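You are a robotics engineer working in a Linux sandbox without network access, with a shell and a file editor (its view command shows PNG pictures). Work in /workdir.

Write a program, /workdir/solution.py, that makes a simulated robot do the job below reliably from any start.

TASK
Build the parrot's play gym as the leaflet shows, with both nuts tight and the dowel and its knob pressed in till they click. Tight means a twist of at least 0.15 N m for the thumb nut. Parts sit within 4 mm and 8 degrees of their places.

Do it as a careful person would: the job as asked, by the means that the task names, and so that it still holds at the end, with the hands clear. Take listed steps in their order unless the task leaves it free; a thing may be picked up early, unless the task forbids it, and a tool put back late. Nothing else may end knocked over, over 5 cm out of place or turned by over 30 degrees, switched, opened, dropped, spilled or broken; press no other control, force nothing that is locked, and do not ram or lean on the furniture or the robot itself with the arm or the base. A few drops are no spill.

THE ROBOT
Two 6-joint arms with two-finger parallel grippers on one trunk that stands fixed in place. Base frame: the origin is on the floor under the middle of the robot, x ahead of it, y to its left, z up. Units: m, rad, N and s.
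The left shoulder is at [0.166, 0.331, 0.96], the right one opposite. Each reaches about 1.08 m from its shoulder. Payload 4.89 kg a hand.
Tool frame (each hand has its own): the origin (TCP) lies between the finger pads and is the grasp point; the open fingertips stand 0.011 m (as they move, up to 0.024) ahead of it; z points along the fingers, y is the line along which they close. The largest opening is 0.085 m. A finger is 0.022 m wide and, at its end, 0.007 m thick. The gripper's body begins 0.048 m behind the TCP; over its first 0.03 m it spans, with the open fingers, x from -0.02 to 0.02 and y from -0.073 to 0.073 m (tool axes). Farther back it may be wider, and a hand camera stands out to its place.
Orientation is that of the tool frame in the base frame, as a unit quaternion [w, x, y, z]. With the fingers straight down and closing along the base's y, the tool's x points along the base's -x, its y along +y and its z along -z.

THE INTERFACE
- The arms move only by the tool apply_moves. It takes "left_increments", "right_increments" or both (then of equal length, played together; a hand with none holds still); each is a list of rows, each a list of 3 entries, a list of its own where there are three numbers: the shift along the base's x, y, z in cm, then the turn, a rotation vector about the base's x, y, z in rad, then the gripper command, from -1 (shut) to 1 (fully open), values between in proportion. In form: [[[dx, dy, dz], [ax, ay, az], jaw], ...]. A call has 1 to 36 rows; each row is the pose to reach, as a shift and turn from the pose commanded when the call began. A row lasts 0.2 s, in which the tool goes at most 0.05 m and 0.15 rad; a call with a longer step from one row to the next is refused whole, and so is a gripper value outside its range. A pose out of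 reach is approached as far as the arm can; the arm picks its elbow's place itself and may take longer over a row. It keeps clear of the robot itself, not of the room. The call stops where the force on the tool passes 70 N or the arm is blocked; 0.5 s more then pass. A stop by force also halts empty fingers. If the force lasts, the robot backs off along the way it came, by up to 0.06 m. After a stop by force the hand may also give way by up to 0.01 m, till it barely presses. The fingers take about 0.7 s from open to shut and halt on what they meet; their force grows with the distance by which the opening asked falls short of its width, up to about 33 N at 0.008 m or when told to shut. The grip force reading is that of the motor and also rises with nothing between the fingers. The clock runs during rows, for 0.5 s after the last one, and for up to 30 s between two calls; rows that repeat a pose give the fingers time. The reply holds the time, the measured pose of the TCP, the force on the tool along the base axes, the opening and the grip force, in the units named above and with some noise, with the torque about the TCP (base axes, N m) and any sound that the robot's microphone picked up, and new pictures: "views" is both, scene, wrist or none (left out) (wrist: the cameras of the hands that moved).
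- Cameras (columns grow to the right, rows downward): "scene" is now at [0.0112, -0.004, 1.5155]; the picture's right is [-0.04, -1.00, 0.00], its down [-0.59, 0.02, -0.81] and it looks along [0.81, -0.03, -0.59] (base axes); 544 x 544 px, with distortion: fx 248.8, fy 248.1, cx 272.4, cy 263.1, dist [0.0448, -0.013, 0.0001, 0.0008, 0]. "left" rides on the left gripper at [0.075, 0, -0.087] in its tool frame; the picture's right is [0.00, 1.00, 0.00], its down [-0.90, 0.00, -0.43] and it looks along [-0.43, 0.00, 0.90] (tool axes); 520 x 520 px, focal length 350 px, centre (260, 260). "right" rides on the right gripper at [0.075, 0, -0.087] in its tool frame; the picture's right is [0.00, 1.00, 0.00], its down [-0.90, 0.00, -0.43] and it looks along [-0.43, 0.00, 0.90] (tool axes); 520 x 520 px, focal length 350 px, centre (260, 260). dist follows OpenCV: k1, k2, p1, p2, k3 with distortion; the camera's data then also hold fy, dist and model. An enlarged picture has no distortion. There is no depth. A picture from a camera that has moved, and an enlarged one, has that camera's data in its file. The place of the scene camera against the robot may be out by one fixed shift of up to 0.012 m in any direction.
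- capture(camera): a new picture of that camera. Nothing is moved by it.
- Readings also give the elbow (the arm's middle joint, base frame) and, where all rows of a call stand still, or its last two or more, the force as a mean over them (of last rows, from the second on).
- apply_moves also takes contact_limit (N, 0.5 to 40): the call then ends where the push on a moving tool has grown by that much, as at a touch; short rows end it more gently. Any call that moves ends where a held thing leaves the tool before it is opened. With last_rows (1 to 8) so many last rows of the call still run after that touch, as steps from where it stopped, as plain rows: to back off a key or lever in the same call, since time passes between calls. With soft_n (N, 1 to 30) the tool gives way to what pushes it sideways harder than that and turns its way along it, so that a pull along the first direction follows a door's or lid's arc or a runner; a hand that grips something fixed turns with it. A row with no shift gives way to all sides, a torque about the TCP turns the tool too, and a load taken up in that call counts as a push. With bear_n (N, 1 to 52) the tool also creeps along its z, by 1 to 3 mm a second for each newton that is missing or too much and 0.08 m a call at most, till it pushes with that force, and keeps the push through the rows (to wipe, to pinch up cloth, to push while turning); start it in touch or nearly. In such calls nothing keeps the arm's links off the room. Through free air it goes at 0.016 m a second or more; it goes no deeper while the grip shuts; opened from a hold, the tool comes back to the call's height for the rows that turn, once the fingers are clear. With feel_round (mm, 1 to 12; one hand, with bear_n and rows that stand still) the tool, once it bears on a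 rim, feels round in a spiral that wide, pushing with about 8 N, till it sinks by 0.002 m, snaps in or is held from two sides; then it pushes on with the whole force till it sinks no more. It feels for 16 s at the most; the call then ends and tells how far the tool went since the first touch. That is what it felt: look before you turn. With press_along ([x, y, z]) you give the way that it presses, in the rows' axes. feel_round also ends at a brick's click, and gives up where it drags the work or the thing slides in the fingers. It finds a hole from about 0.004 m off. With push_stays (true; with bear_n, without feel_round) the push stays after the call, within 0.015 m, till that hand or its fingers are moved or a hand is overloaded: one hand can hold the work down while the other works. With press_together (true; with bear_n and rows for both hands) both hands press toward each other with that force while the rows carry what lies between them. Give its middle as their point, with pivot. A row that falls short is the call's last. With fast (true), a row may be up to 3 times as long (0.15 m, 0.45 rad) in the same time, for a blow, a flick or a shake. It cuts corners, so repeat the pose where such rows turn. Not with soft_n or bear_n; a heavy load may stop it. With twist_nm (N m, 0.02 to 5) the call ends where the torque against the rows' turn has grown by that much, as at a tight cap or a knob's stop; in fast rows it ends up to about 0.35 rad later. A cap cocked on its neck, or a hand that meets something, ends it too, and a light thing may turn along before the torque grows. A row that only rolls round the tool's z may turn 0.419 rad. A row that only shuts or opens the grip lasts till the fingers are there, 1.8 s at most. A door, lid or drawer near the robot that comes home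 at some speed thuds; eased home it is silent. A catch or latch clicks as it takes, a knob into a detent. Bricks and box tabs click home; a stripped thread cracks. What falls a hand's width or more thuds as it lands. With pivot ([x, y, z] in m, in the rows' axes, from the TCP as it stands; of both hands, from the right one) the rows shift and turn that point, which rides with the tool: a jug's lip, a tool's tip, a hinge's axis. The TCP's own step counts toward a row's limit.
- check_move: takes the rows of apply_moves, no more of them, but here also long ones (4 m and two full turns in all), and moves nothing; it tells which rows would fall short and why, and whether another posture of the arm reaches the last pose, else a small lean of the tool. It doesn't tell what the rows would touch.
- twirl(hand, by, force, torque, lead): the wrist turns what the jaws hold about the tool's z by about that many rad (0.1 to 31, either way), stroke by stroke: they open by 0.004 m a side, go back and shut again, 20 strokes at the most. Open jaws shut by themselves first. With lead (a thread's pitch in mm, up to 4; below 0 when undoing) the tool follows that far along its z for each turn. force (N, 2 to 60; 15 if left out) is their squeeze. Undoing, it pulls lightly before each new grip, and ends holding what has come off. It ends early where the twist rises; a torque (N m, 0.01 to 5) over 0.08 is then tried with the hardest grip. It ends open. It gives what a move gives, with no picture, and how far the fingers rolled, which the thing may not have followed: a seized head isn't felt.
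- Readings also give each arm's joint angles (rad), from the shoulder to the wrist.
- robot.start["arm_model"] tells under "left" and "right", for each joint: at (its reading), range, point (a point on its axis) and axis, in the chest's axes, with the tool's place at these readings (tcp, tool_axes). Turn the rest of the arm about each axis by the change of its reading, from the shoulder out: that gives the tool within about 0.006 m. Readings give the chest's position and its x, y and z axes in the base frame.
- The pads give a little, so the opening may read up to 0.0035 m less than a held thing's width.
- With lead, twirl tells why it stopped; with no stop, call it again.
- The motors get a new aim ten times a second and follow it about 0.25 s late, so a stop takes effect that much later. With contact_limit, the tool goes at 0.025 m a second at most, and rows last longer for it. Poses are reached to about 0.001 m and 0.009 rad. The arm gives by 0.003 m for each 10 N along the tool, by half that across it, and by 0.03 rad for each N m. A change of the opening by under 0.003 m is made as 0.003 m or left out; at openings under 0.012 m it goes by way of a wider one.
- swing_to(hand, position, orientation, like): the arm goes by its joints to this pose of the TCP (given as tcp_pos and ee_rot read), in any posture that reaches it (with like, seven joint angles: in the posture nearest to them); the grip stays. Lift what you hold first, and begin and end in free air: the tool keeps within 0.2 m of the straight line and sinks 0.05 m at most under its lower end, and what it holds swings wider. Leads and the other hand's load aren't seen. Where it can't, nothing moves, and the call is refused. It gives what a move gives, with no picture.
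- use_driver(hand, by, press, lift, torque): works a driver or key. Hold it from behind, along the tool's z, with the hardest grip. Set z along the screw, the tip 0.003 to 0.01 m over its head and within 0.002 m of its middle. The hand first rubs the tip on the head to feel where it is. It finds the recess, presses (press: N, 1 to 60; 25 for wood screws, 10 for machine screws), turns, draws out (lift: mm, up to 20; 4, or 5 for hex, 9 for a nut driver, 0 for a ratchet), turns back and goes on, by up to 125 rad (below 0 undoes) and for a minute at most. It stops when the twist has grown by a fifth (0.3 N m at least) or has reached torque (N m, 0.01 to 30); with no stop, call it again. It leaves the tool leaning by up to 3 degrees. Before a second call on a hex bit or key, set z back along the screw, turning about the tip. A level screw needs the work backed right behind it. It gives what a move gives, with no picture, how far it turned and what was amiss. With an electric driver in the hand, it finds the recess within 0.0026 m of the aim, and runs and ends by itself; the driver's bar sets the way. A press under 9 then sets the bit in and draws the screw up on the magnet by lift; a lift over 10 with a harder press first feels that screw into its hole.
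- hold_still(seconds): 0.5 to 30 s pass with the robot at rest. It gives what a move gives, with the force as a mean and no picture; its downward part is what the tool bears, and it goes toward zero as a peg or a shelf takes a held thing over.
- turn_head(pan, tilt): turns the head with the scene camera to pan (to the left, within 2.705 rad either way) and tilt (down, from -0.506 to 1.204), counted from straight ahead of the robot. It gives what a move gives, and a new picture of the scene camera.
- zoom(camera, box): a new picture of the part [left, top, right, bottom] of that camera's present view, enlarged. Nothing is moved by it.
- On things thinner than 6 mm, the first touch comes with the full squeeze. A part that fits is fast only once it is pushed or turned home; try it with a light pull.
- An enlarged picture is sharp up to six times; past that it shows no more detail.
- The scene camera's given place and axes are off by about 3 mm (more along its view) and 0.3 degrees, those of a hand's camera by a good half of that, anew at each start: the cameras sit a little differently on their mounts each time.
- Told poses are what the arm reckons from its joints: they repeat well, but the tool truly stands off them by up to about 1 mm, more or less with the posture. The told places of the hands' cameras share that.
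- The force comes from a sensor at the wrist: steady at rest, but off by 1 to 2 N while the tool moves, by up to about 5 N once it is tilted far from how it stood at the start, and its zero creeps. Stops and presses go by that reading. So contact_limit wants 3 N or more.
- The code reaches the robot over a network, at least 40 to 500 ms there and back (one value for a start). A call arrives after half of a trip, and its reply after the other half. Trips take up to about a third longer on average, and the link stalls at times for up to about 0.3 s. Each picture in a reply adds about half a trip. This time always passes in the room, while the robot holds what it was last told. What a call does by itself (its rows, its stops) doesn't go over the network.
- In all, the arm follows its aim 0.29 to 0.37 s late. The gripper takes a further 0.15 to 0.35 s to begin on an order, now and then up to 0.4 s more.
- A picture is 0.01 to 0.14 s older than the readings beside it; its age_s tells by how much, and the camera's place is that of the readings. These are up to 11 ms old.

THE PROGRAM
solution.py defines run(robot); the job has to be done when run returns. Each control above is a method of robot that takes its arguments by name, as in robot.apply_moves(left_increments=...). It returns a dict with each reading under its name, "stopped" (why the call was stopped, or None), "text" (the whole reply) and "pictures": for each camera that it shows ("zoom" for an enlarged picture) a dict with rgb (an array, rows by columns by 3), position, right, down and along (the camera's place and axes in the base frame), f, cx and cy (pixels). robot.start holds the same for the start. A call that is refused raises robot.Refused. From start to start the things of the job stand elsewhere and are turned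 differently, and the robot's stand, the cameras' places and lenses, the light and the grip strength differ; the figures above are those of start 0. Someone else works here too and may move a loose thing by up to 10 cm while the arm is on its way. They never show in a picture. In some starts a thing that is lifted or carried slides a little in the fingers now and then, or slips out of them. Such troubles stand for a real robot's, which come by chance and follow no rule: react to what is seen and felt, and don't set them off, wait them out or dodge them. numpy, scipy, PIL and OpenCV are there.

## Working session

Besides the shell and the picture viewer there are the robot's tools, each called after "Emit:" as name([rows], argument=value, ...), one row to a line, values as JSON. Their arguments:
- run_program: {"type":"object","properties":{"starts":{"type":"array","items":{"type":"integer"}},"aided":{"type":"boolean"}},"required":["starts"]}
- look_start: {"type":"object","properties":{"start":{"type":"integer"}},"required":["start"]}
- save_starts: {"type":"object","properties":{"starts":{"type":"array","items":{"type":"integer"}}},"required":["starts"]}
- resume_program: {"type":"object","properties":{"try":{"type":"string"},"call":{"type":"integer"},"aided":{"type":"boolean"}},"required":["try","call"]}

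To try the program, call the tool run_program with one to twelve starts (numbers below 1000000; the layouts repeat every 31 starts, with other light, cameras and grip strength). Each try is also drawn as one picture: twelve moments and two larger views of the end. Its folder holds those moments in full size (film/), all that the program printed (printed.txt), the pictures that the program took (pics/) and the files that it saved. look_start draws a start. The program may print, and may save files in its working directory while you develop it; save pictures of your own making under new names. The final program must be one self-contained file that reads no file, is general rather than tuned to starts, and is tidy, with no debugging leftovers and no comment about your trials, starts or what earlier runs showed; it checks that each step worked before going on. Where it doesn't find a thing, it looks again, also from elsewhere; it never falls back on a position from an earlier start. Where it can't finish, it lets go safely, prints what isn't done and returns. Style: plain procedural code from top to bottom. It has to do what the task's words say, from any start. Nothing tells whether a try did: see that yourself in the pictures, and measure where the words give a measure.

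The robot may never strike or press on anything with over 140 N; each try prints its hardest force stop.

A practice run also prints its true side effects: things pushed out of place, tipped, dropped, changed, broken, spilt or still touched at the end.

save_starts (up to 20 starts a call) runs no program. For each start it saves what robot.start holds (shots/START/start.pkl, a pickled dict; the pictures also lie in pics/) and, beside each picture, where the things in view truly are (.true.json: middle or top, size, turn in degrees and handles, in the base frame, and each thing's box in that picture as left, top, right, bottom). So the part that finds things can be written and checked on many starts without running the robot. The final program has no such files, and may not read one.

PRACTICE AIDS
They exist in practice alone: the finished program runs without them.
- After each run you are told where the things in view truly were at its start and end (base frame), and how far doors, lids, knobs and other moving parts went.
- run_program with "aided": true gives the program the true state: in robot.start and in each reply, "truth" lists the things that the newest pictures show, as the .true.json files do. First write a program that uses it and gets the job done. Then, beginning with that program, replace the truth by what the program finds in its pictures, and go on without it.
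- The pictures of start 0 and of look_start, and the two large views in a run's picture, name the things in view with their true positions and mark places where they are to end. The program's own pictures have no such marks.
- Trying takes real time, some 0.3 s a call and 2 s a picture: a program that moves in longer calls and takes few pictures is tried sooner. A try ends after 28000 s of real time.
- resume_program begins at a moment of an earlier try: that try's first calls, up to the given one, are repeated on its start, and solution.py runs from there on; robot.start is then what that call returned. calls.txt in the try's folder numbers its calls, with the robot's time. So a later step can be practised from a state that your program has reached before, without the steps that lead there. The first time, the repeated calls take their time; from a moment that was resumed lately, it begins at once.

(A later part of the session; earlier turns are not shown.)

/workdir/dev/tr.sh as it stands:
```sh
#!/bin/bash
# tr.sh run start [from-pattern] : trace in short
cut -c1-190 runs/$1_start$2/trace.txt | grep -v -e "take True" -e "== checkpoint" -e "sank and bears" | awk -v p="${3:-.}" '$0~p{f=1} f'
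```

```bash
cd /workdir; dev/tr.sh 024 13 | grep -v -e "in hand" -e "stock" -e "sight.*True" -e "lower short" -e " mate " | cut -c1-175 | head -120
```

```text
[25 61s] cameras True ERR(-0.7 -1.2 0.1 t0)
[33 61s] plan right post left c2.2 t30 a6 undr s0.584 -> t30 a1 undr s0.790  grip [ -4.  -0. 144.] (0s)
[40 106s] DROP right post row 6 of 18 (885 183 944 y2 l0)
[41 107s] MISHAP in play the right post has slipped out of the fingers
[47 119s]  confirm scene ['(868 175 776 y-118 l90)'] -> (869 176 776 y-118 l90) 0.97 flat ['0.97']
[47 119s]  locate right post True (869 176 776 y-118 l90) None ERR(1.0 -0.1 -0.4 t90)
[47 119s] plan right post left c4.6 t30 a62 over s0.721 -> t60 a1 undr s0.733  grip [-21.   0.  84.] (5s)
[55 146s]  base True d(1.8 2.0 0.0 | 0.0 0.0 -0.1) ERR(1.0 0.9 0.1 t0)
[59 154s]  bear 10 {} d(-0.7 -0.4 -6.7 | -0.1 0.3 -0.2) F[ 3.5  0.5 -1.6] T[-0.18 -0.05 -0.04] o22.0 short 8.6
[60 172s]   text: the left tool went since the first touch: [0.0015, -0.0018, -0.0021]
[60 172s]  bear 12 {'feel_round': 4} d(0.7 -1.8 -10.1 | 0.4 -0.5 -0.3) F[2.4 3.3 6.5] T[ 0.02 -0.24 -0.02] o22.0 short -1.3
[66 179s]  base True d(-1.4 -0.6 0.0 | 0.0 0.0 -0.4) ERR(1.5 1.5 0.1 t0)
[66 179s]  inspect right post True 0.90 (rival 0.84) d(1.0 -0.1 0.3 | 0.4 -0.4 0.4) ERR(0.0 0.8 -0.4 t0)
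[70 185s] plan left post left c1.0 t10 a6 undr s0.740 -> t10 a1 undr s0.752  grip [ -1.  -0. 145.] (0s)
[78 203s]  base True d(-2.2 -0.4 0.0 | 0.0 0.0 -0.1) ERR(-0.7 1.1 0.1 t0)
[82 210s]  bear 10 {} d(-0.6 -0.2 -13.9 | 0.0 -0.2 0.0) F[ 0.8 -0.1 10.4] T[-0.03  0.04  0.02] o22.0 short -1.1
[87 216s]  inspect left post True 0.95 (rival 0.90) d(0.7 0.1 -0.7 | 0.1 -0.1 0.0) ERR(-0.4 0.2 0.6 t0)
[91 221s] plan perch left c3.0 t7 a-8 undr s0.602 -> t7 a1 undr s0.792  grip [-3. 60. 30.] (0s)
[98 238s] DROP perch row 4 of 10 (876 77 953 y-0 l0)
[99 240s] MISHAP in play the perch has slipped out of the fingers
[103 244s]  has moved base ERR(-1.1 1.0 0.1 t0)
[104 244s]  locate board base (855.6 79.8 739.6 y1.5 l0.0) ERR(2.6 -0.2 0.1 t0)
[106 259s]  confirm scene ['(805 45 774 y172 l0)', '(802 46 777 y172 l90)'] -> (805 46 774 y172 l0) 0.90 flat ['0.90', '0.70']
[106 259s]  locate perch True (805 46 774 y172 l0) None ERR(0.1 0.3 -0.4 t0)
[106 259s] plan perch left c4.5 t7 a-8 undr s0.676 -> t7 a2 undr s0.793  grip [-3. 67. 30.] (1s)
[114 279s]  base True d(-2.5 1.3 0.0 | 0.0 0.0 -0.6) ERR(0.1 1.1 0.1 t0)
[120 290s]  inspect perch True 0.96 (rival 0.75) d(-0.5 0.3 0.5 | -0.3 -0.1 0.0) ERR(-0.7 -0.7 -0.4 t0)
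[124 295s] plan left nut left c5.8 t40 a3 undr s0.797 -> t40 a31 undr s0.689  grip [-9. -5. 31.] (2s)
[131 317s]   text: heard: thud, thud
[131 317s] DROP left nut row 15 of 24 (831 193 1081 y-9 l7)
[132 318s] MISHAP in play the left nut has slipped out of the fingers
[138 329s]  confirm scene ['(990 685 754 y-54 l90)', '(1000 685 748 y-0 l0)'] -> (991 685 754 y-56 l90) 0.07 flat ['0.07', '0.07']
[174 451s]  locate left nut False None None 
[174 451s] MISHAP in fetch the left nut is nowhere to be seen
[180 464s]  confirm scene ['(1001 686 754 y-145 l90)', '(1000 685 748 y-0 l0)'] -> (1000 686 754 y-142 l90) 0.07 flat ['0.07', '0.07']
[194 511s]  confirm left ['(575 262 748 y-0 l0)', '(579 262 754 y-133 l90)'] -> (576 262 748 y-0 l0) 0.07 flat ['0.07', '0.07']
[205 549s]  confirm left ['(1013 688 748 y0 l180)'] -> (1054 721 714 y-19 l146) 0.00 flat ['-0.00']
[222 612s]  locate left nut False None None 
[222 612s] MISHAP in fetch the left nut is nowhere to be seen
[228 625s]  confirm scene ['(1000 685 748 y-0 l0)', '(1001 686 754 y-145 l90)'] -> (1000 686 748 y-0 l0) 0.07 flat ['0.07', '0.07']
[264 747s]  locate left nut False None None 
[264 747s] MISHAP in fetch the left nut is nowhere to be seen
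[304 876s]  locate left nut False None None 
[304 876s] MISHAP in fetch the left nut is nowhere to be seen
[310 890s]  confirm scene ['(1000 685 748 y-0 l0)', '(990 685 754 y-54 l90)'] -> (999 685 748 y-0 l0) 0.07 flat ['0.07', '0.07']
[324 938s]  confirm left ['(580 262 748 y-0 l0)'] -> (580 262 748 y-0 l0) 0.07 flat ['0.07']
[349 1027s]  locate left nut False None None 
[349 1027s] MISHAP in fetch the left nut is nowhere to be seen
[355 1040s]  confirm scene ['(1000 686 754 y-145 l90)', '(1000 685 748 y-1 l0)'] -> (1000 686 754 y-145 l90) 0.07 flat ['0.07', '0.07']
[369 1089s]  confirm left ['(579 263 748 y-0 l0)'] -> (589 259 769 y-2 l24) 0.00 flat ['-0.03']
[394 1178s]  locate left nut False None None 
[394 1178s] MISHAP in fetch the left nut is nowhere to be seen
[400 1192s]  confirm scene ['(1004 681 754 y123 l90)', '(1000 685 748 y0 l0)'] -> (1005 682 754 y122 l90) 0.07 flat ['0.07', '0.07']
[414 1240s]  confirm left ['(575 263 748 y0 l0)', '(580 264 754 y-148 l90)'] -> (575 263 748 y0 l0) 0.07 flat ['0.07', '0.07']
[425 1278s]  confirm left ['(1011 679 754 y110 l90)'] -> (1010 679 754 y109 l90) 0.07 flat ['0.07']
[442 1343s]  locate left nut False None None 
[442 1343s] MISHAP in fetch the left nut is nowhere to be seen
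[442 1343s] GAVE UP left nut
[446 1349s] plan left ladder side left c1.0 t10 a6 undr s0.702 -> t10 a1 undr s0.664  grip [ 7.  0. 82.] (3s)
[454 1370s]  base True d(-1.1 -0.9 0.0 | 0.0 0.0 -0.1) ERR(-0.8 0.3 0.1 t0)
[460 1380s]  inspect left ladder side True 0.93 (rival 0.78) d(-0.4 -0.1 -1.1 | -0.0 0.4 -0.3) ERR(0.2 -0.2 0.6 t0)
[464 1385s] plan right ladder side left c1.1 t20 a6 undr s0.641 -> t20 a1 undr s0.621  grip [-22.   0.  59.] (1s)
[472 1403s]  base True d(0.8 -0.3 0.0 | 0.0 0.0 0.0) ERR(0.5 -0.0 0.1 t0)
[476 1411s]  bear 10 {} d(-0.8 -0.3 -0.7 | 0.5 -0.3 0.1) F[-2.1  1.7  9.5] T[ 0.12 -0.15  0.03] o12.2 short 9.4
[477 1416s]   text: the left tool went since the first touch: [-0.0004, 0.0007, -0.0104]
[477 1416s]  bear 12 {'feel_round': 4} d(-0.3 0.7 -10.2 | -0.8 0.4 1.0) F[ 0.5  0.2 -0.2] T[ 0.04 -0.09  0.03] o12.2 short -1.0
[480 1419s]  base True d(-0.5 0.1 -0.0 | 0.0 0.0 -0.3) ERR(0.6 -0.3 0.1 t0)
[480 1419s]  inspect right ladder side True 0.92 (rival 0.81) d(-0.1 -0.2 -1.6 | -0.1 -0.0 0.5) ERR(1.1 -0.6 0.6 t0)
[484 1424s] plan red rung left c1.2 t0 a0 undr s0.585 -> t0 a0 undr s0.661  grip [ 0.  0. 17.] (0s)
[492 1443s]  base True d(-1.5 0.0 -0.0 | 0.0 0.0 0.2) ERR(-0.9 -0.2 0.1 t0)
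[498 1454s]  inspect red rung True 0.92 (rival 0.84) d(-0.1 -0.2 -1.5 | -0.1 -0.1 -0.8) ERR(0.1 -0.5 0.6 t0)
[502 1459s] plan yellow rung left c1.2 t0 a0 undr s0.560 -> t0 a0 undr s0.694  grip [ 0.  0. 17.] (0s)
[516 1485s]  inspect yellow rung True 0.91 (rival 0.78) d(-0.3 -0.2 -1.0 | 0.1 -0.5 0.4) ERR(-0.1 0.5 0.6 t4)
[520 1491s] plan green rung left c1.2 t0 a0 undr s0.489 -> t0 a0 undr s0.728  grip [ 0.  0. 17.] (0s)
[534 1520s]  inspect green rung True 0.95 (rival 0.86) d(-0.1 -0.6 -1.1 | 0.2 -0.1 -0.4) ERR(0.1 1.3 0.6 t1)
[538 1526s] plan blue rung left c2.9 t13 a-83 undr s0.800 -> t13 a0 undr s0.705  grip [-5.  0. 20.] (0s)
[552 1555s]  inspect blue rung True 0.92 (rival 0.51) d(0.4 0.0 -1.4 | -0.1 -0.0 0.3) ERR(-0.2 0.1 0.6 t1)
[556 1560s] plan dowel left c2.4 t30 a6 undr s0.631 -> t30 a1 undr s0.629  grip [-10.   0.  39.] (2s)
[564 1581s]  base True d(1.2 0.5 0.0 | 0.0 0.0 -0.1) ERR(1.2 1.0 0.1 t0)
[566 1584s]  base True d(0.9 0.1 0.0 | 0.0 0.0 -0.7) ERR(2.1 1.1 0.1 t0)
[568 1590s]  bear 10 {} d(0.4 -0.7 -7.7 | -0.4 -0.6 -0.1) F[ 2.9 -4.5  7.3] T[-0.21 -0.14 -0.01] o9.9 short 4.6
[570 1593s]   text: heard: snap
[570 1593s]  bear 18 {} d(0.0 -0.1 -5.4 | 0.0 -0.4 0.0) F[ 2.3 -4.4 13. ] T[-0.13 -0.08  0.01] o9.9 short -0.8
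[577 1604s]  base True d(-0.5 -0.9 0.0 | 0.0 0.0 0.7) ERR(1.7 -0.8 0.1 t0)
[577 1604s]  top off dowel [-2.   1.4 -0. ]
[588 1625s]  base True d(0.2 0.6 0.0 | 0.0 0.0 0.3) ERR(1.2 -0.3 0.1 t0)
[588 1625s]  base True d(-0.0 -0.8 0.0 | 0.0 0.0 -0.3) ERR(1.1 -1.1 0.1 t0)
[588 1625s]  base True d(0.0 0.8 0.0 | 0.0 0.0 0.3) ERR(1.2 -0.3 0.1 t0)
[588 1625s]  base True d(-0.0 -0.8 0.0 | 0.0 0.0 -0.3) ERR(1.1 -1.1 0.1 t0)
[588 1625s]  top off dowel [ 0.7 -0.7 -0. ]
[592 1631s] plan blue block right c2.7 t30 a-17 undr s0.501 -> t30 a91 undr s0.719  grip [-0. -3. 29.] (1s)
[600 1648s]  base True d(-3.9 -0.9 0.0 | 0.0 0.0 0.6) ERR(-2.8 -2.0 0.1 t0)
[602 1650s]  base True d(0.5 -2.2 0.0 | 0.0 0.0 -0.0) ERR(-2.2 -4.2 0.1 t0)
[606 1658s]  bear 8 {} d(0.1 0.0 -0.1 | 0.2 -0.1 -0.0) F[-2.5  0.2  7.5] T[ 0.09 -0.25 -0.11] o31.9 short 111.4
[611 1666s]  bear 8 {} d(0.5 0.0 0.0 | 0.3 -0.1 0.1) F[-2.9  0.1  8.9] T[ 0.06 -0.23 -0.14] o31.9 short 111.4
[615 1673s]  bear 8 {} d(-0.1 -0.1 -0.7 | 0.2 -0.2 -0.0) F[-3.2  0.   6.5] T[ 0.08 -0.2  -0.12] o31.9 short 109.6
[620 1682s]  bear 8 {} d(0.4 0.3 0.0 | -0.1 0.1 0.0) F[-2.6 -0.8  9. ] T[ 0.13 -0.23 -0.12] o31.9 short 111.0
[624 1688s]  bear 8 {} d(0.2 0.0 -0.1 | 0.2 -0.1 -0.0) F[-2.5  0.2  7.6] T[ 0.1  -0.25 -0.13] o31.9 short 111.3
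[628 1695s]  bear 8 {} d(0.1 0.0 -0.1 | 0.2 -0.1 -0.0) F[-2.6  0.   7.5] T[ 0.12 -0.21 -0.12] o31.9 short 111.2
[632 1702s]  bear 8 {} d(-0.2 0.0 -0.1 | -0.1 0.4 0.1) F[-2.3 -0.2  7.1] T[ 0.14 -0.19 -0.09] o31.9 short 111.1
[637 1711s]  bear 8 {} d(0.1 -0.1 -0.1 | 0.2 0.0 -0.1) F[-2.8  0.1  7.6] T[ 0.1  -0.2  -0.17] o31.9 short 111.1
[641 1718s]  bear 8 {} d(0.0 -0.1 0.0 | 0.1 -0.1 0.1) F[-2.5 -0.2  9.1] T[ 0.1  -0.16 -0.12] o31.9 short 111.2
[645 1725s]  bear 8 {} d(0.0 0.0 0.0 | 0.1 -0.1 -0.0) F[-2.3  0.1  8.8] T[ 0.05 -0.13 -0.11] o31.9 short 111.2
[649 1732s]  bear 8 {} d(-0.7 0.9 -5.4 | 0.0 0.0 0.0) F[-2.1 -0.6 -0.1] T[ 0.07 -0.24 -0.12] o31.9 short 104.6
[649 1732s]  threaded True calls 45 F[-2.1 -0.6 -0.1] T[ 0.07 -0.24 -0.12] o31.9 short 104.6 of 112.5
[651 1740s]  bear 10 {} d(0.3 0.6 -15.6 | 0.2 0.0 -0.0) F[-1.8  3.3  1.9] T[ 0.16 -0.28 -0.11] o31.9 short 3.7
[655 1746s]  base True d(-0.2 2.2 0.0 | 0.0 0.0 0.0) ERR(-2.5 -0.8 0.1 t0)
[655 1746s]  inspect blue block True 0.82 (rival 0.57) d(0.4 -0.2 -1.1 | 0.7 0.2 -0.5) ERR(-2.1 0.4 0.1 t3)
[659 1751s] plan orange wheel right c3.4 t10 a-13 undr s0.765 -> t10 a2 undr s0.732  grip [-10.  -0.  27.] (3s)
[666 1771s] DROP orange wheel row 4 of 13 (880 -139 861 y-4 l0)
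[667 1772s] MISHAP in play the orange wheel has slipped out of the fingers
[673 1782s]  confirm scene ['(920 -269 748 y-1 l0)', '(908 -266 759 y165 l90)'] -> (920 -268 748 y-1 l0) 1.02 flat ['1.02', '0.30']
[673 1782s]  locate orange wheel True (920 -268 748 y-1 l0) None ERR(-2.3 0.3 -0.4 t0)
[673 1782s] plan orange wheel right c3.6 t10 a44 undr s0.721 -> t10 a2 undr s0.732  grip [-10.  -0.  27.] (6s)
[681 1806s]  base True d(1.9 -0.3 -0.0 | 0.0 0.0 -0.6) ERR(-0.6 -1.1 0.1 t0)
[685 1814s]  bear 8 {} d(-0.5 0.3 -0.2 | 0.1 -0.3 0.0) F[ 0.1 -1.3  7.9] T[ 0.27 -0.16  0.12] o35.3 short 95.6
[690 1822s]  bear 8 {} d(0.0 0.4 -0.2 | 0.2 -0.1 0.0) F[-0.7 -0.3  7.1] T[ 0.26 -0.15  0.09] o35.3 short 95.3
[695 1830s]  bear 8 {} d(-0.1 0.1 -0.1 | 0.1 -0.5 0.0) F[ 0.3 -0.3  7.3] T[ 0.27 -0.09  0.11] o35.3 short 95.5
[700 1838s]  bear 8 {} d(-0.4 0.5 -0.1 | 0.1 -0.5 0.0) F[ 0.2 -1.   7.2] T[ 0.19 -0.16  0.07] o35.3 short 95.1
[705 1846s]  bear 8 {} d(0.2 0.7 -0.3 | 0.1 -0.4 0.0) F[-1.  -0.9  7.3] T[ 0.2  -0.17  0.08] o35.3 short 95.1
```

```bash
cd /workdir; dev/tr.sh 024 13 "^.705 " | grep -v -e "stock" -e "bear 8 " | cut -c1-165 | head -110
```

```text
[742 1907s]  threaded True calls 59 F[-0.3 -1.1 -0.5] T[ 0.18 -0.05  0.07] o35.3 short 83.9 of 94.5
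[743 1914s]  lower short 1.9 dF [ 0.5  0.8 -0.1] stopped
[744 1916s]  bear 10 {} d(0.1 0.0 -0.6 | 0.2 -0.3 0.1) F[-3.6 -1.  10.7] T[ 0.24 -0.08  0.09] o35.3 short 1.4
[749 1922s]  inspect orange wheel True 0.98 (rival 0.41) d(0.3 0.9 0.8 | 0.2 0.3 0.0) ERR(-2.7 -1.1 0.1 t3)
[753 1928s] plan purple hexagon right c2.8 t10 a-8 undr s0.421 -> t10 a-29 undr s0.755  grip [-9.  5. 27.] (2s)
[755 1934s]  sight purple hexagon False d(0.0 0.0 0.0 | 0.0 0.0 0.0) ERR(-26.9 53.7 -0.4 t0)
[755 1934s] MISHAP in take the purple hexagon is not where it was
[761 1942s]  confirm scene ['(684 -487 749 y14 l0)', '(677 -482 757 y123 l90)'] -> (685 -488 749 y14 l0) 1.04 flat ['1.04', '0.27']
[761 1942s]  locate purple hexagon True (685 -488 749 y14 l0) None ERR(-2.2 0.3 -0.4 t0)
[761 1942s] plan purple hexagon right c2.8 t10 a-16 undr s0.463 -> t10 a-29 undr s0.755  grip [-9.  5. 27.] (2s)
[763 1947s]  sight purple hexagon True d(0.7 0.2 0.0 | 0.0 0.0 -0.3) ERR(-1.5 0.5 -0.4 t0)
[768 1958s] DROP purple hexagon row 4 of 15 (756 -209 850 y7 l0)
[769 1960s] MISHAP in play the purple hexagon has slipped out of the fingers
[775 1968s]  confirm scene ['(734 -319 749 y10 l0)', '(726 -316 757 y132 l90)'] -> (734 -320 749 y10 l0) 1.04 flat ['1.04', '0.33']
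[775 1968s]  locate purple hexagon True (734 -320 749 y10 l0) None ERR(-1.9 -0.5 -0.4 t0)
[775 1968s] plan purple hexagon right c2.9 t10 a-20 undr s0.524 -> t10 a-29 undr s0.755  grip [-9.  5. 27.] (2s)
[777 1974s]  sight purple hexagon True d(1.0 -0.2 0.0 | 0.0 0.0 0.2) ERR(-0.9 -0.7 -0.4 t0)
[783 1986s]  in hand 0.91 0.83 d(-0.3 -0.6 0.0 | 0.0 0.0 -0.0) ERR(-1.1 -0.5 -0.0 t0)
[783 1986s]  base True d(-0.7 -0.9 0.0 | 0.0 0.0 -0.0) ERR(-0.8 -1.8 0.1 t0)
[785 1989s]  in hand 0.92 0.85 d(-0.1 -0.2 -0.0 | 0.0 0.0 -0.0) ERR(-1.6 -0.1 -0.5 t0)
[795 2008s]  threaded True calls 10 F[ 0.1 -0.8  0.3] T[0.17 0.02 0.05] o34.6 short 67.1 of 78.5
[796 2014s]  lower short 0.7 dF [ 0.2 -0.6  1.4] stopped
[799 2018s]  inspect purple hexagon True 0.84 (rival 0.46) d(-0.3 -0.0 0.4 | 0.2 0.2 -0.7) ERR(-2.1 -0.3 0.1 t3)
[803 2023s] plan yellow wheel right c2.6 t10 a5 undr s0.750 -> t10 a16 undr s0.744  grip [ 3.  1. 29.] (7s)
[805 2036s]  sight yellow wheel True d(-0.0 1.0 0.0 | 0.0 0.0 0.0) ERR(-1.5 0.4 -0.4 t0)
[810 2047s]   text: heard: thud
[810 2047s] DROP yellow wheel row 8 of 15 (833 -0 968 y-1 l1)
[811 2049s] MISHAP in play the yellow wheel has slipped out of the fingers
[817 2060s]  confirm scene ['(928 -185 759 y119 l90)', '(941 -187 748 y1 l0)'] -> (929 -184 759 y118 l90) 0.95 flat ['0.95', '0.26']
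[817 2060s]  locate yellow wheel True (929 -184 759 y118 l90) None ERR(-1.8 0.6 0.6 t90)
[817 2060s] plan yellow wheel right c5.6 t25 a83 over s0.758 -> t70 a46 undr s0.609  grip [-11. -11.  22.] (11s)
[819 2074s]  sight yellow wheel True d(-0.4 0.4 0.0 | 0.0 0.0 -0.1) ERR(-2.2 1.0 0.6 t90)
[825 2088s]  in hand 0.79 0.84 d(0.0 0.0 -0.6 | 0.0 -0.0 -0.0) ERR(-0.1 0.9 -1.7 t179)
[825 2088s]  mate dowel d(-0.1 0.1 0.0 | -0.1 -0.1 0.0) lean 1.96
[827 2091s]  in hand 0.86 0.79 d(0.8 0.7 0.1 | 0.0 -0.0 0.0) ERR(0.1 1.3 -1.0 t179)
[827 2091s]  base True d(-4.9 0.9 0.0 | 0.0 0.0 -0.3) ERR(-5.9 -0.7 0.1 t0)
[829 2093s]  in hand 0.85 0.33 d(-1.1 -0.3 -0.0 | 0.0 -0.0 -0.0) ERR(-0.6 0.8 -1.7 t179)
[835 2106s]  threaded True calls 6 F[-3.  -0.3 -3.1] T[ 0.42 -0.39 -0.25] o35.3 short 21.4 of 60.5
[836 2110s]  lower short -1.6 dF [ 0.2 -0.3  1.6] stopped
[840 2114s]  base True d(3.7 -0.4 0.0 | 0.0 0.0 0.4) ERR(-2.1 -1.0 0.1 t0)
[840 2114s]  inspect yellow wheel False 0.33 (rival 0.14) d(0.0 0.1 -1.6 | 0.2 -0.0 -0.0) 
[843 2125s]  base True d(3.2 0.5 0.0 | 0.0 0.0 -0.0) ERR(1.1 -0.5 0.1 t0)
[843 2125s]  inspect yellow wheel False 0.16 (rival 0.19) d(-0.0 0.1 -0.1 | -0.0 0.0 0.0) 
[843 2125s] MISHAP in advance the yellow wheel is not at home in its seat
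[849 2136s]  confirm scene ['(871 41 784 y28 l90)'] -> (830 39 814 y-152 l107) 0.27 flat ['0.07']
[851 2139s]  confirm scene ['(814 38 831 y1 l0)', '(814 38 831 y1 l0)'] -> (810 39 831 y1 l0) 0.97 flat ['0.97', '0.97']
[851 2139s]  locate yellow wheel True (810 39 831 y1 l0) None ERR(0.0 -0.3 0.1 t177)
[851 2139s] plan yellow wheel left c2.5 t0 a0 undr s0.743 -> t0 a0 undr s0.748  grip [ 0.  0. 28.] (21s)
[853 2164s]  sight yellow wheel True d(0.0 -0.3 0.0 | 0.0 0.0 0.0) ERR(0.0 -0.6 0.1 t177)
[858 2177s]   STOP stopped in row 6 (left hand): the held thing left the tool; the commanded pose is now the measured one
[858 2177s] MISHAP in play the yellow wheel has slipped out of the fingers
[862 2181s]  has moved base ERR(76.1 -7.5 0.1 t0)
[863 2181s]  locate board base (777.0 85.8 739.6 y-18.4 l0.0) ERR(-1.0 -1.2 0.1 t0)
[865 2200s]  confirm scene ['(784 68 784 y7 l90)', '(798 67 773 y0 l0)'] -> (743 64 822 y-16 l82) 0.51 flat ['0.07', '0.07']
[867 2203s]  confirm scene ['(727 62 831 y-18 l0)'] -> (733 63 831 y-18 l0) 0.95 flat ['0.95']
[867 2203s]  locate yellow wheel True (733 63 831 y-18 l0) None ERR(0.3 -0.2 -0.9 t176)
[867 2203s] plan yellow wheel right c2.4 t0 a0 undr s0.730 -> t0 a0 undr s0.723  grip [ 0.  0. 28.] (40s)
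[870 2242s]  sight yellow wheel True d(-2.1 -0.1 0.0 | 0.0 0.0 0.0) ERR(-1.8 -0.2 -0.9 t176)
[876 2258s]  in hand 0.15 0.12 0.15 d(3.3 0.2 0.0 | -0.0 -0.0 -0.0) ERR(2.5 0.9 -11.9 t179)
[876 2258s]  base False d(0.0 0.0 0.0 | 0.0 0.0 0.0) ERR(84.0 -12.2 0.1 t0)
[876 2258s] MISHAP in line_up the base is not where it was
[881 2264s]  locate board base (692.2 97.0 739.6 y-40.6 l0.0) ERR(-0.8 -1.0 0.1 t0)
[881 2264s] plan SHIFT yellow wheel right c0.0 t0 a-88 undr s0.729 -> t0 a-88 undr s0.729 STAGE(825.0 -75.0 739.6 y0.0 l0.0) grip [-2.  1. 29.] (0s)
[883 2281s]  in hand 0.23 0.10 0.12 d(1.7 1.9 0.0 | 0.0 0.0 -0.0) ERR(4.8 1.8 -12.2 t180)
[885 2284s]  in hand 0.26 0.14 0.26 d(0.0 -0.1 0.0 | 0.0 0.0 -0.0) ERR(4.3 1.4 -12.4 t179)
[886 2288s]  lower short -4.5 dF [ 0.2 -0.4 -0.3] -
[888 2291s] plan yellow wheel right c1.9 t0 a0 undr s0.730 -> t0 a0 undr s0.672  grip [ 0.  0. 28.] (13s)
[890 2305s]  sight yellow wheel True d(-4.4 -1.6 0.0 | 0.0 0.0 0.0) ERR(-0.4 0.4 -7.4 t179)
[896 2318s]  in hand 0.76 0.54 d(0.0 -0.5 0.0 | 0.0 0.0 0.0) ERR(-1.2 -0.2 -0.6 t180)
[896 2318s]  base True d(-0.9 -1.0 0.0 | 0.0 0.0 -0.7) ERR(-1.7 -2.0 0.1 t0)
[896 2318s]  mate dowel d(0.0 -0.0 0.0 | 0.0 0.0 0.0) lean 1.96
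[898 2320s]  in hand 0.74 0.73 d(0.0 -0.1 0.0 | 0.0 0.0 -0.0) ERR(-1.0 -0.2 -0.9 t180)
[898 2320s]  mate dowel d(0.0 -0.0 0.0 | 0.0 0.0 0.0) lean 1.97
[899 2324s]  threaded True calls 1 F[-0.6 -0.8  0.9] T[ 0.14 -0.09  0.06] o38.0 short 48.8 of 60.5
[900 2329s]  lower short 2.3 dF [0.9 0.4 0.5] stopped
[901 2331s]  bear 10 {} d(-0.7 0.7 -2.2 | 0.1 -0.1 -0.0) F[-1.2  0.8  9.5] T[0.2  0.02 0.05] o38.0 short 0.1
[906 2337s]  inspect yellow wheel True 0.89 (rival 0.71) d(0.4 0.7 2.0 | -0.1 -0.0 0.0) ERR(-2.4 -1.9 -1.9 t178)
[910 2343s]  has moved base ERR(-1.8 -2.0 0.1 t0)
[911 2343s]  locate board base (691.2 96.0 739.6 y-41.3 l0.0) ERR(-1.8 -2.0 0.1 t0)
[911 2343s] plan red block right c1.5 t0 a0 undr s0.617 -> t0 a0 undr s0.675  grip [ 0.  0. 29.] (1s)
[913 2363s]  sight red block True d(1.3 0.2 0.0 | 0.0 0.0 1.8) ERR(-1.5 0.7 -0.4 t0)
[918 2372s]   STOP stopped in row 5 (right hand): the held thing left the tool; the commanded pose is now the measured one
[918 2372s] MISHAP in play the red block has slipped out of the fingers
[924 2380s]  confirm scene ['(779 -379 749 y24 l0)', '(776 -374 755 y114 l90)'] -> (779 -379 749 y23 l0) 1.03 flat ['1.03', '0.56']
[924 2380s]  locate red block True (779 -379 749 y23 l0) None ERR(-2.1 0.0 -0.4 t0)
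[924 2380s] plan red block right c1.6 t0 a0 undr s0.610 -> t0 a0 undr s0.675  grip [ 0.  0. 29.] (1s)
[926 2386s]  sight red block True d(0.7 -0.1 0.0 | 0.0 0.0 -0.1) ERR(-1.3 -0.1 -0.4 t0)
[931 2396s]   text: heard: thud
[931 2396s]   STOP stopped in row 11 (right hand): the held thing left the tool; the commanded pose is now the measured one
[931 2396s] MISHAP in play the red block has slipped out of the fingers
[937 2405s]  confirm scene ['(753 -299 755 y115 l90)', '(755 -300 749 y75 l0)'] -> (753 -300 755 y117 l90) 1.02 flat ['1.02', '0.27']
[937 2405s]  locate red block True (753 -300 755 y117 l90) None ERR(-1.7 -0.5 -0.5 t90)
[937 2405s] plan red block right c4.7 t30 a117 over s0.652 -> t60 a49 undr s0.482  grip [  0. -14.  25.] (1s)
[939 2411s]  sight red block True d(0.3 1.6 0.0 | 0.0 0.0 2.4) ERR(-1.8 0.9 -0.5 t90)
[945 2425s]  in hand 0.89 0.57 d(-0.2 -1.0 0.1 | 0.0 -0.0 -0.0) ERR(-0.8 1.1 -1.7 t180)
[945 2425s]  base True d(-3.6 1.6 0.0 | 0.0 0.0 0.3) ERR(-5.4 -0.4 0.1 t0)
[947 2428s]  in hand 0.91 0.56 d(-0.0 -0.0 0.1 | 0.0 -0.0 -0.0) ERR(-0.3 0.4 -1.4 t179)
[947 2428s]  base True d(-0.6 -0.6 0.0 | 0.0 0.0 0.0) ERR(-6.0 -1.0 0.1 t0)
[947 2428s]  mate dowel d(-0.1 0.1 0.0 | -0.1 -0.1 0.0) lean 1.87
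[988 2498s]  threaded True calls 41 F[-3.  -0.4 -2.5] T[ 0.34 -0.33 -0.23] o31.9 short 33.7 of 44.5
[989 2503s]  lower short -1.6 dF [2.3 0.3 0.5] stopped
[992 2506s]  base True d(-2.4 -2.5 0.0 | 0.0 0.0 -0.0) ERR(-8.4 -3.5 0.1 t0)
[992 2506s]  inspect red block True 0.61 (rival 0.36) d(0.0 0.1 -0.6 | 0.2 -0.5 -0.1) ERR(-4.4 -4.0 0.1 t177)
[996 2512s] plan green knob right c1.2 t0 a0 undr s0.652 -> t0 a0 undr s0.675  grip [ 0.  0. 28.] (0s)
[998 2517s]  sight green knob True d(1.0 0.2 0.0 | 0.0 0.0 0.0) true?
[1003 2528s]   text: heard: thud
[1003 2528s] DROP green knob row 7 of 15 (670 20 973 y-48 l0)
[1004 2529s] MISHAP in play the green knob has slipped out of the fingers
[1012 2545s]  confirm left ['(776 197 777 y-130 l90)', '(780 203 778 y-0 l0)'] -> (765 196 825 y22 l39) 0.22 flat ['0.07', '0.07']
[1015 2556s]  confirm left ['(750 -46 752 y168 l90)'] -> (749 -46 752 y168 l90) 0.70 flat ['0.70']
```

View /workdir/runs/024_start13/film.png

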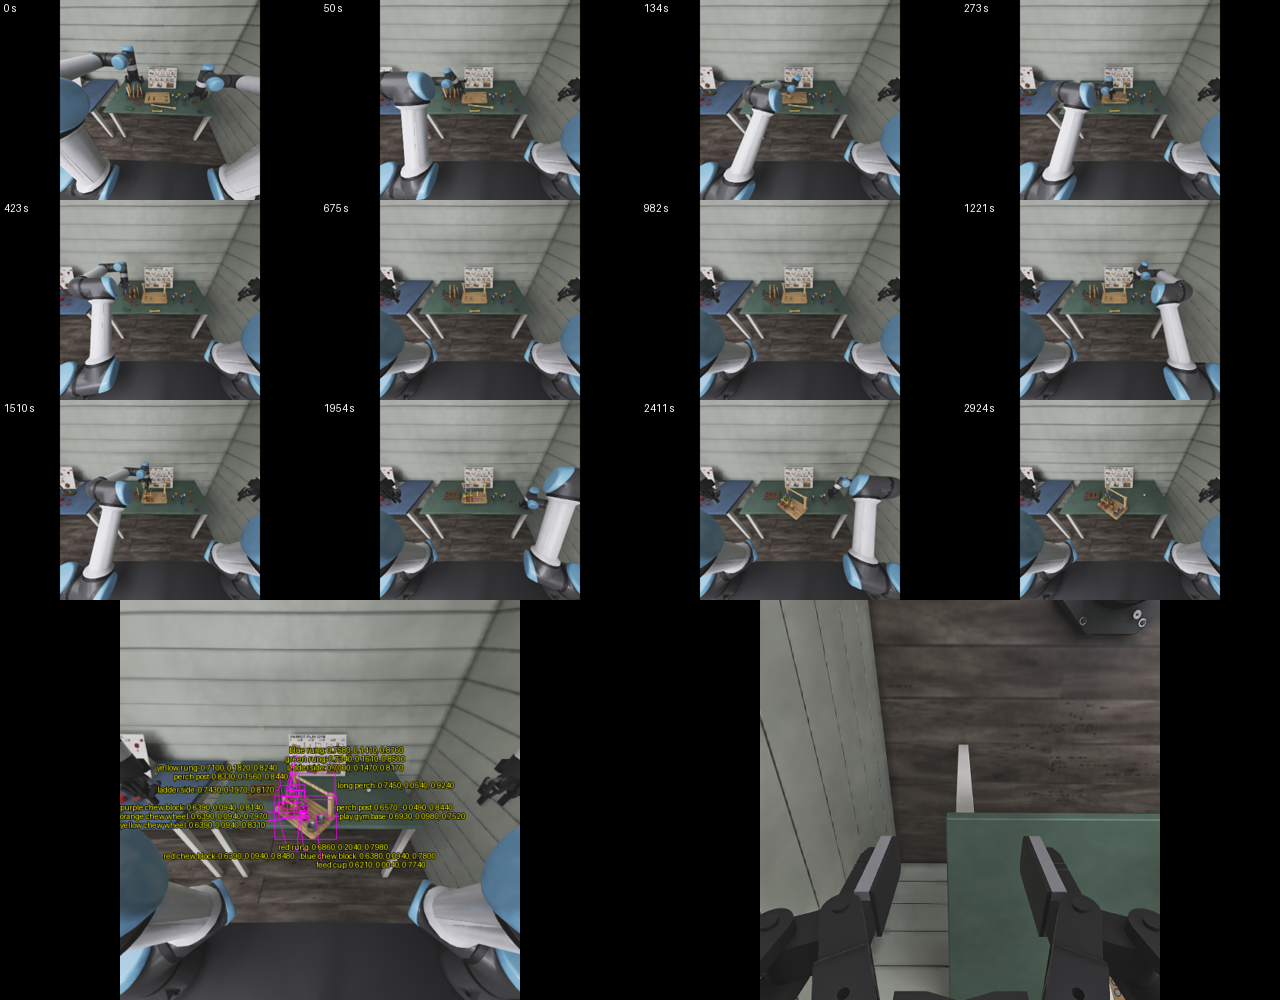

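```bash
cd /workdir; cat dev/grab.py dev/g.py dev/pic.py; cat src/30_vision.py
```

```text
"""grab.py run... : replay with the run's own program and keep the state before each measuring step"""
import sys,copy,re; sys.path.insert(0,'dev')
from replay import *
for run in sys.argv[1:]:
    run,_,stop=run.partition(':'); stop=int(stop or 9999)
    src=open(run+'/solution.py').read().replace('_js.load(open("/workdir/dev/cfg.json"))','{}')
    g={'_CFG':{}}; exec(compile(src,'sol','exec'),g); out=[]; R=Replay(run)
    g['_say']=lambda *a: None
    def hook(fn):
        f=g[fn]
        def h(*a,**k):
            if R.i>stop: raise End('enough')
            name=next((x for x in a if isinstance(x,str) and x in g['THINGS']),None)
            rec=dict(fn=fn,name=name,n=R.i-1,things={n:{k:v for k,v in t.items() if k!='shape' or n=='leaflet'} for n,t in g['THINGS'].items()},
                     job={k:copy.deepcopy(g['JOB'].get(k)) for k in ('correction','table','table tint','table outline','right end','mount','truth')},args=[x for x in a if isinstance(x,(str,np.ndarray))])
            out.append(rec); r=f(*a,**k); rec['result']=r if isinstance(r,(bool,np.bool_)) else None
            rec['after']=name and g['THINGS'][name]['T']
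            return r
        g[fn]=h
    for fn in ('sight','fit_in_hand','inspect','fit_mate','fit_base','travel'):
        if fn in g: hook(fn)
    try: g['run'](R)
    except End as e: print(run,e)
    pickle.dump(out,open(run+'/grab.pkl','wb')); print(run,R.i,len(R.items),len(out),flush=True)
import sys,copy; sys.path.insert(0,'dev')
from replay import *
np.set_printoptions(precision=2, suppress=True, linewidth=170)
RUNS=['020_start4','020_start9','020_start15','018_start2','018_start3','018_start4','018_start6','018_start8','017_start5','017_start7']
def cases(fn,runs=RUNS,name=None,g=None):
    g=g or source()
    for run in runs:
        recs=[r for r in pickle.load(open(f'runs/{run}/grab.pkl','rb')) if r['fn']==fn and (name is None or r['name'] and name in r['name'])]
        if not recs: continue
        it=load('runs/'+run)
        class R: start=dec(it[0][2])
        g['set_up'](R)
        g['it']=it
        for r in recs:
            setup(g,r,it)
            yield run,g,r,(view(g,it,r['n']) if it[r['n']][0] in ('capture','zoom') else None)
def setup(g,r,it):
    TH=g['THINGS']
    for n,t in r['things'].items():
        t=dict(t)
        if n!='leaflet': t['shape']=g['shapes']()[t['kind']]
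        TH[n]=dict(TH.get(n,{}),**t)
    g['JOB'].update(copy.deepcopy(r['job']))
    g['JOB']['reading']=next(x for a,k,x in it[r['n']::-1] if isinstance(x,dict) and 'left_tcp_pos' in x)
def view(g,it,i):
    g['JOB']['reading']=next(r for a,k,r in it[i::-1] if isinstance(r,dict) and 'left_tcp_pos' in r)
    return g['as_view'](it[i][1]['camera'],list(dec(it[i][2])['pictures'].values())[0])
def d(g,A,B): return "(%4.1f %4.1f %4.1f|%4.1f %4.1f %4.1f)" % (*((B[:3, 3] - A[:3, 3]) * 1000), *np.degrees(g['turn_between'](A, B)))
def overlay(g,view,items,box=None,k=3,others=()):
    im=cv2.resize(view['rgb'][...,::-1].copy(),None,fx=k,fy=k,interpolation=cv2.INTER_CUBIC)
    for (shape,T),col in zip(items,[(255,0,255),(0,255,255),(255,255,0),(0,0,255)]*5):
        for p in g['outline'](shape,T,view,others)['pixels']: cv2.circle(im,tuple(np.round((p*k+(k-1)/2)*16).astype(int)),14,col,-1,cv2.LINE_AA,4)
    if view['camera']!='scene': im=im[::-1,::-1]
    if box: x,y,w,h=box; im=im[y*k:(y+h)*k,x*k:(x+w)*k]
    return im.copy()
"""pic.py run cols size call... : montage of the pictures of these calls (numbers as in trace.txt), turned upright"""
import sys; sys.path.insert(0,'dev')
from replay import *
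import re
run=glob.glob('runs/%s*'%sys.argv[1])[0] if not sys.argv[1].startswith('runs') else sys.argv[1]
cols,size=int(sys.argv[2]),int(sys.argv[3])
it=load(run); n0=int(re.match(r'\[(\d+)',open(run+'/trace.txt').read()).group(1))
first=next(i for i in (0,) ); n0=n0 if n0>60 or 'load' in open(run+'/trace.txt').read()[:0] else 0
if len(sys.argv)>4 and sys.argv[4].startswith('n0='): n0=int(sys.argv.pop(4)[3:])
ims=[]
for arg in sys.argv[4:]:
    n,*crop=arg.split(':'); a,k,r=it[int(n)-n0]
    c,p=list(dec(r)['pictures'].items())[0]; im=p['rgb'][...,::-1]
    if k.get('camera') in('left','right'): im=im[::-1,::-1]
    if crop:
        x,y,w=map(int,crop[0].split(',')); im=im[y:y+w,x:x+w]
    im=cv2.resize(im,(size,size),interpolation=cv2.INTER_AREA if size<im.shape[0] else cv2.INTER_CUBIC); cv2.putText(im,n,(3,14),0,0.5,(0,0,255),1); ims.append(im)
while len(ims)%cols: ims.append(ims[0]*0)
cv2.imwrite('dev/a.png',np.vstack([np.hstack(ims[i:i+cols]) for i in range(0,len(ims),cols)]))
# ---------------------------------------------------------------- fitting shapes to pictures

def project(view, points):
    """Pixels and depths of points."""
    p = (np.asarray(points, float) - view["T"][:3, 3]) @ view["T"][:3, :3]
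    depth = np.maximum(p[..., 2], 1e-3)
    return p[..., :2] / depth[..., None] * view["f"] + view["centre"], depth


def on_level(view, pixels, z):
    """Where the rays through these pixels meet the level z."""
    xy = (np.asarray(pixels, float) - view["centre"]) / view["f"]
    rays = np.concatenate([xy, np.ones_like(xy[..., :1])], -1) @ view["T"][:3, :3].T
    return view["T"][:3, 3] + rays * ((z - view["T"][2, 3]) / np.minimum(rays[..., 2], -1e-3))[..., None]


def in_sight(view, points, others, margin=4):
    """Which points lie in the picture with none of the other solids before them."""
    pixels, _ = project(view, points)
    height, width = view["rgb"].shape[:2]
    seen = ((pixels > margin) & (pixels < [width - margin, height - margin])).all(1)
    eye = view["T"][:3, 3]
    for shape, T, grow in list(others) + view["before"]:
        middle = apply(T, shape["middle"])
        ray = points - eye
        share = np.clip(ray @ (middle - eye) / (ray * ray).sum(1), 0, 1)
        near = seen & (np.linalg.norm(eye + share[:, None] * ray - middle, axis=1) < shape["size"] + grow)
        if near.any():
            back = inverse(T)
            seen[near] = ~hidden(shape, apply(back, points[near]), apply(back, eye), grow=grow)
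    return seen


def outline(shape, T, view, others=()):
    """The shape's edges as the view should show them: points, pixels, normals, and which are its rim."""
    eye = apply(inverse(T), view["T"][:3, 3])
    to_eye = unit(eye - shape["points"])
    front_a, front_b = [(shape[face] * to_eye).sum(1) for face in ("face_a", "face_b")]
    rim = (front_a > 0) != (front_b > 0)
    keep = rim | (~shape["smooth"] & (np.minimum(front_a, front_b) > 0.12) & (shape["radius"] == 0))
    across = unit(np.cross(shape["tangent"], to_eye))
    across *= np.where((across * (shape["face_a"] + shape["face_b"])).sum(1) < 0, -1, 1)[:, None]
    keep &= np.abs((shape["tangent"] * to_eye).sum(1)) < 0.97
    points = (shape["points"] + shape["radius"][:, None] * across)[keep]
    clear = ~hidden(shape, points, eye, shape["owner"][keep], -0.1 * MM)
    points = apply(T, points)
    clear &= in_sight(view, points, others)
    points = points[clear]
    pixels, depth = project(view, points)
    run = unit(project(view, points + 1e-4 * shape["tangent"][keep][clear] @ T[:3, :3].T)[0] - pixels)
    return dict(points=points, pixels=pixels, normals=run[:, ::-1] * [1, -1], scale=view["f"] / depth,
                rim=(rim & (shape["owner"] >= 0))[keep][clear])


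def contrast(change, colour):
    """A change of colour as it counts for an edge: shade counts less than hue."""
    level = np.linalg.norm(colour, axis=-1, keepdims=True) + 1e-3
    shade = (change * colour).sum(-1, keepdims=True) * colour / level ** 2
    return (0.5 * shade + 1.6 * (change - shade)) / (level + 40)


def blurred(view, sigma):
    key = ("blur", max(0.7, round(sigma * 2) / 2))
    if key not in view:
        view[key] = cv2.GaussianBlur(view["rgb"].astype(np.float32), (0, 0), key[1])
    return view[key], key[1]


def edge_offsets(view, edges, reach):
    """For each edge sample: how far along its normal (m) the picture's edge lies, and how sure that is."""
    if not len(edges["points"]):
        return np.zeros(0), np.zeros(0)
    scale = np.median(edges["scale"])
    image, sigma = blurred(view, min(0.2 * reach * scale, 2.5))
    half = max(reach * scale, 2.0)
    steps = np.arange(-int(half * 2) - 3, int(half * 2) + 4) * 0.5
    line = edges["pixels"][:, None] + steps[None, :, None] * edges["normals"][:, None]
    side = (edges["normals"][:, ::-1] * [1, -1])[:, None] * max(1.0, 0.6 * MM * scale)
    profile = sum(cv2.remap(image, (line + k * side).astype(np.float32), None, cv2.INTER_LINEAR,
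                            borderMode=cv2.BORDER_REPLICATE) for k in (-1, 0, 1)) / 3
    colour = profile.mean(1, keepdims=True)
    strength = np.linalg.norm(contrast(profile[:, 4:] - profile[:, :-4], colour), axis=2) * np.hypot(sigma, 1.3)
    left, mid, right = strength[:, :-2], strength[:, 1:-1], strength[:, 2:]
    steps = steps[3:-3]
    worth = np.where((mid >= left) & (mid > right), mid, 0) * np.exp(-0.5 * (steps / half) ** 2)
    rows, best = np.arange(len(worth)), worth.argmax(1)
    a, b, c = left[rows, best], mid[rows, best], right[rows, best]
    offset = steps[best] + 0.25 * (a - c) / np.minimum(a - 2 * b + c, -1e-9)
    sure = np.clip((worth[rows, best] - 0.015) / 0.05, 0, 1)
    return np.where(sure > 0, offset, 0) / edges["scale"], sure


def pixel_rates(view, points, moves, about):
    """How the points' pixels run with each move (a shift and a turn about a point)."""
    start = project(view, points)[0]
    return np.stack([project(view, points + 1e-5 * (move[:3] + np.cross(move[3:], points - about)))[0] - start
                     for move in moves], -1) / 1e-5


def moved(T, moves, amounts, about):
    total = amounts @ moves
    return shifted(turned(T, total[3:], about), total[:3])


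def edge_rates(view, edges, moves, about):
    """How far each edge sample runs along its normal with each move."""
    return np.einsum("ni,nik->nk", edges["normals"] / edges["scale"][:, None],
                     pixel_rates(view, edges["points"], moves, about))


def edge_terms(view, edges, reach):
    """The offsets of the picture's edges within a reach (mm), their weights and their slack."""
    offsets, sure = edge_offsets(view, edges, reach * MM)
    return offsets, sure * np.where(edges["rim"], 1, 0.7), np.maximum(0.35 * reach * MM, 0.7 / edges["scale"])


def robust_step(rates, offsets, sure, slack, trust, amounts):
    """The step that best explains the offsets, strays counting little; and which of them it explains."""
    step = np.zeros(len(trust))
    for _ in range(6):
        weight = sure / (1 + ((offsets - rates @ step) / slack) ** 2) ** 2 / (0.8 * MM) ** 2
        step = np.linalg.solve(rates.T @ (weight[:, None] * rates) + np.diag(trust ** -2.0),
                               rates.T @ (weight * offsets) - amounts / trust ** 2)
    return step, (sure > 0.2) & (np.abs(offsets - rates @ step) < np.maximum(0.5 * MM, 1.5 * slack))


def refine(shape, T, views, moves, others=(), trust=None, reaches=(2.0, 1.2, 0.7, 0.5)):
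    """Slide the shape along the moves till its edges lie on the pictures'.

    trust gives, for each move, how far (m or rad) the first pose is expected to be out.
    Returns the pose, the share of its edges that were found, and how many were looked for."""
    about, amounts, start = apply(T, shape["middle"]), np.zeros(len(moves)), T
    trust = np.full(len(moves), 0.2) if trust is None else np.asarray(trust)
    for reach in reaches:
        outlines = [(view, outline(shape, T, view, others)) for view in views]
        if sum(len(edges["points"]) for _, edges in outlines) < 8:
            return T, 0.0, 0
        terms = [(edge_rates(view, edges, moves, about), *edge_terms(view, edges, reach)) for view, edges in outlines]
        step, hits = robust_step(*map(np.concatenate, zip(*terms)), trust, amounts)
        amounts += step
        T = moved(start, moves, amounts, about)
    return T, hits.mean(), len(hits)


def edge_maps(view, sigma):
    """How strongly each pixel looks like an edge, for eight directions."""
    key = ("edges", max(1.0, round(sigma * 2) / 2))
    if key not in view:
        image, fine = blurred(view, 0.5 * key[1])
        gx, gy = [contrast(cv2.Sobel(image, -1, k, 1 - k) / 4, image) * np.hypot(fine, 1.3) for k in (1, 0)]
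        xx, xy, yy = (gx * gx).sum(2), (gx * gy).sum(2), (gy * gy).sum(2)
        angles = np.arange(8) * np.pi / 8
        power = [np.sqrt(np.abs(np.cos(a) ** 2 * xx + np.sin(2 * a) * xy + np.sin(a) ** 2 * yy)) for a in angles]
        view[key] = np.array([cv2.GaussianBlur(np.clip((power[k] - 1.5 * power[k - 4]) / 0.09, 0, 1)
                                               .astype(np.float32), (0, 0), 0.6 * key[1]) for k in range(8)])
    return view[key]


def search(shape, guesses, view, moves, spans, step, others=(), keep=3):
    """The best poses among the guesses, each tried on a grid of moves (spans and step in m)."""
    levers = [1.0 if np.any(move[:3]) else shape["size"] for move in moves]
    axes = [np.arange(-np.ceil(s / step), np.ceil(s / step) + 1) * step / l for s, l in zip(spans, levers)]
    grid = np.stack(np.meshgrid(*axes, indexing="ij"), -1).reshape(-1, len(moves))
    results = []
    for T in guesses:
        edges = outline(shape, T, view, others)
        if len(edges["points"]) < 8:
            continue
        few = np.linspace(0, len(edges["points"]) - 1, min(len(edges["points"]), 160)).astype(int)
        about = apply(T, shape["middle"])
        maps = edge_maps(view, step * view["f"] / project(view, about)[1])
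        rates = pixel_rates(view, edges["points"][few], moves, about).astype(np.float32)
        spots = (edges["pixels"][few, :, None] + 0.5 + rates @ grid.T.astype(np.float32)).astype(int)
        way = np.round(np.arctan2(*edges["normals"][few].T[::-1]) * 8 / np.pi).astype(int) % 8
        score = maps[way[:, None], spots[:, 1].clip(0, maps.shape[1] - 1),
                     spots[:, 0].clip(0, maps.shape[2] - 1)].sum(0) / (len(few) + 10)
        for _ in range(1 + (keep - 1) // len(guesses)):
            best = grid[score.argmax()]
            results.append((score.max(), moved(T, moves, best, about)))
            score[np.linalg.norm((grid - best) * levers, axis=1) < 2.5 * step] = 0
    return [T for _, T in sorted(results, key=lambda r: -r[0])[:keep]]
```

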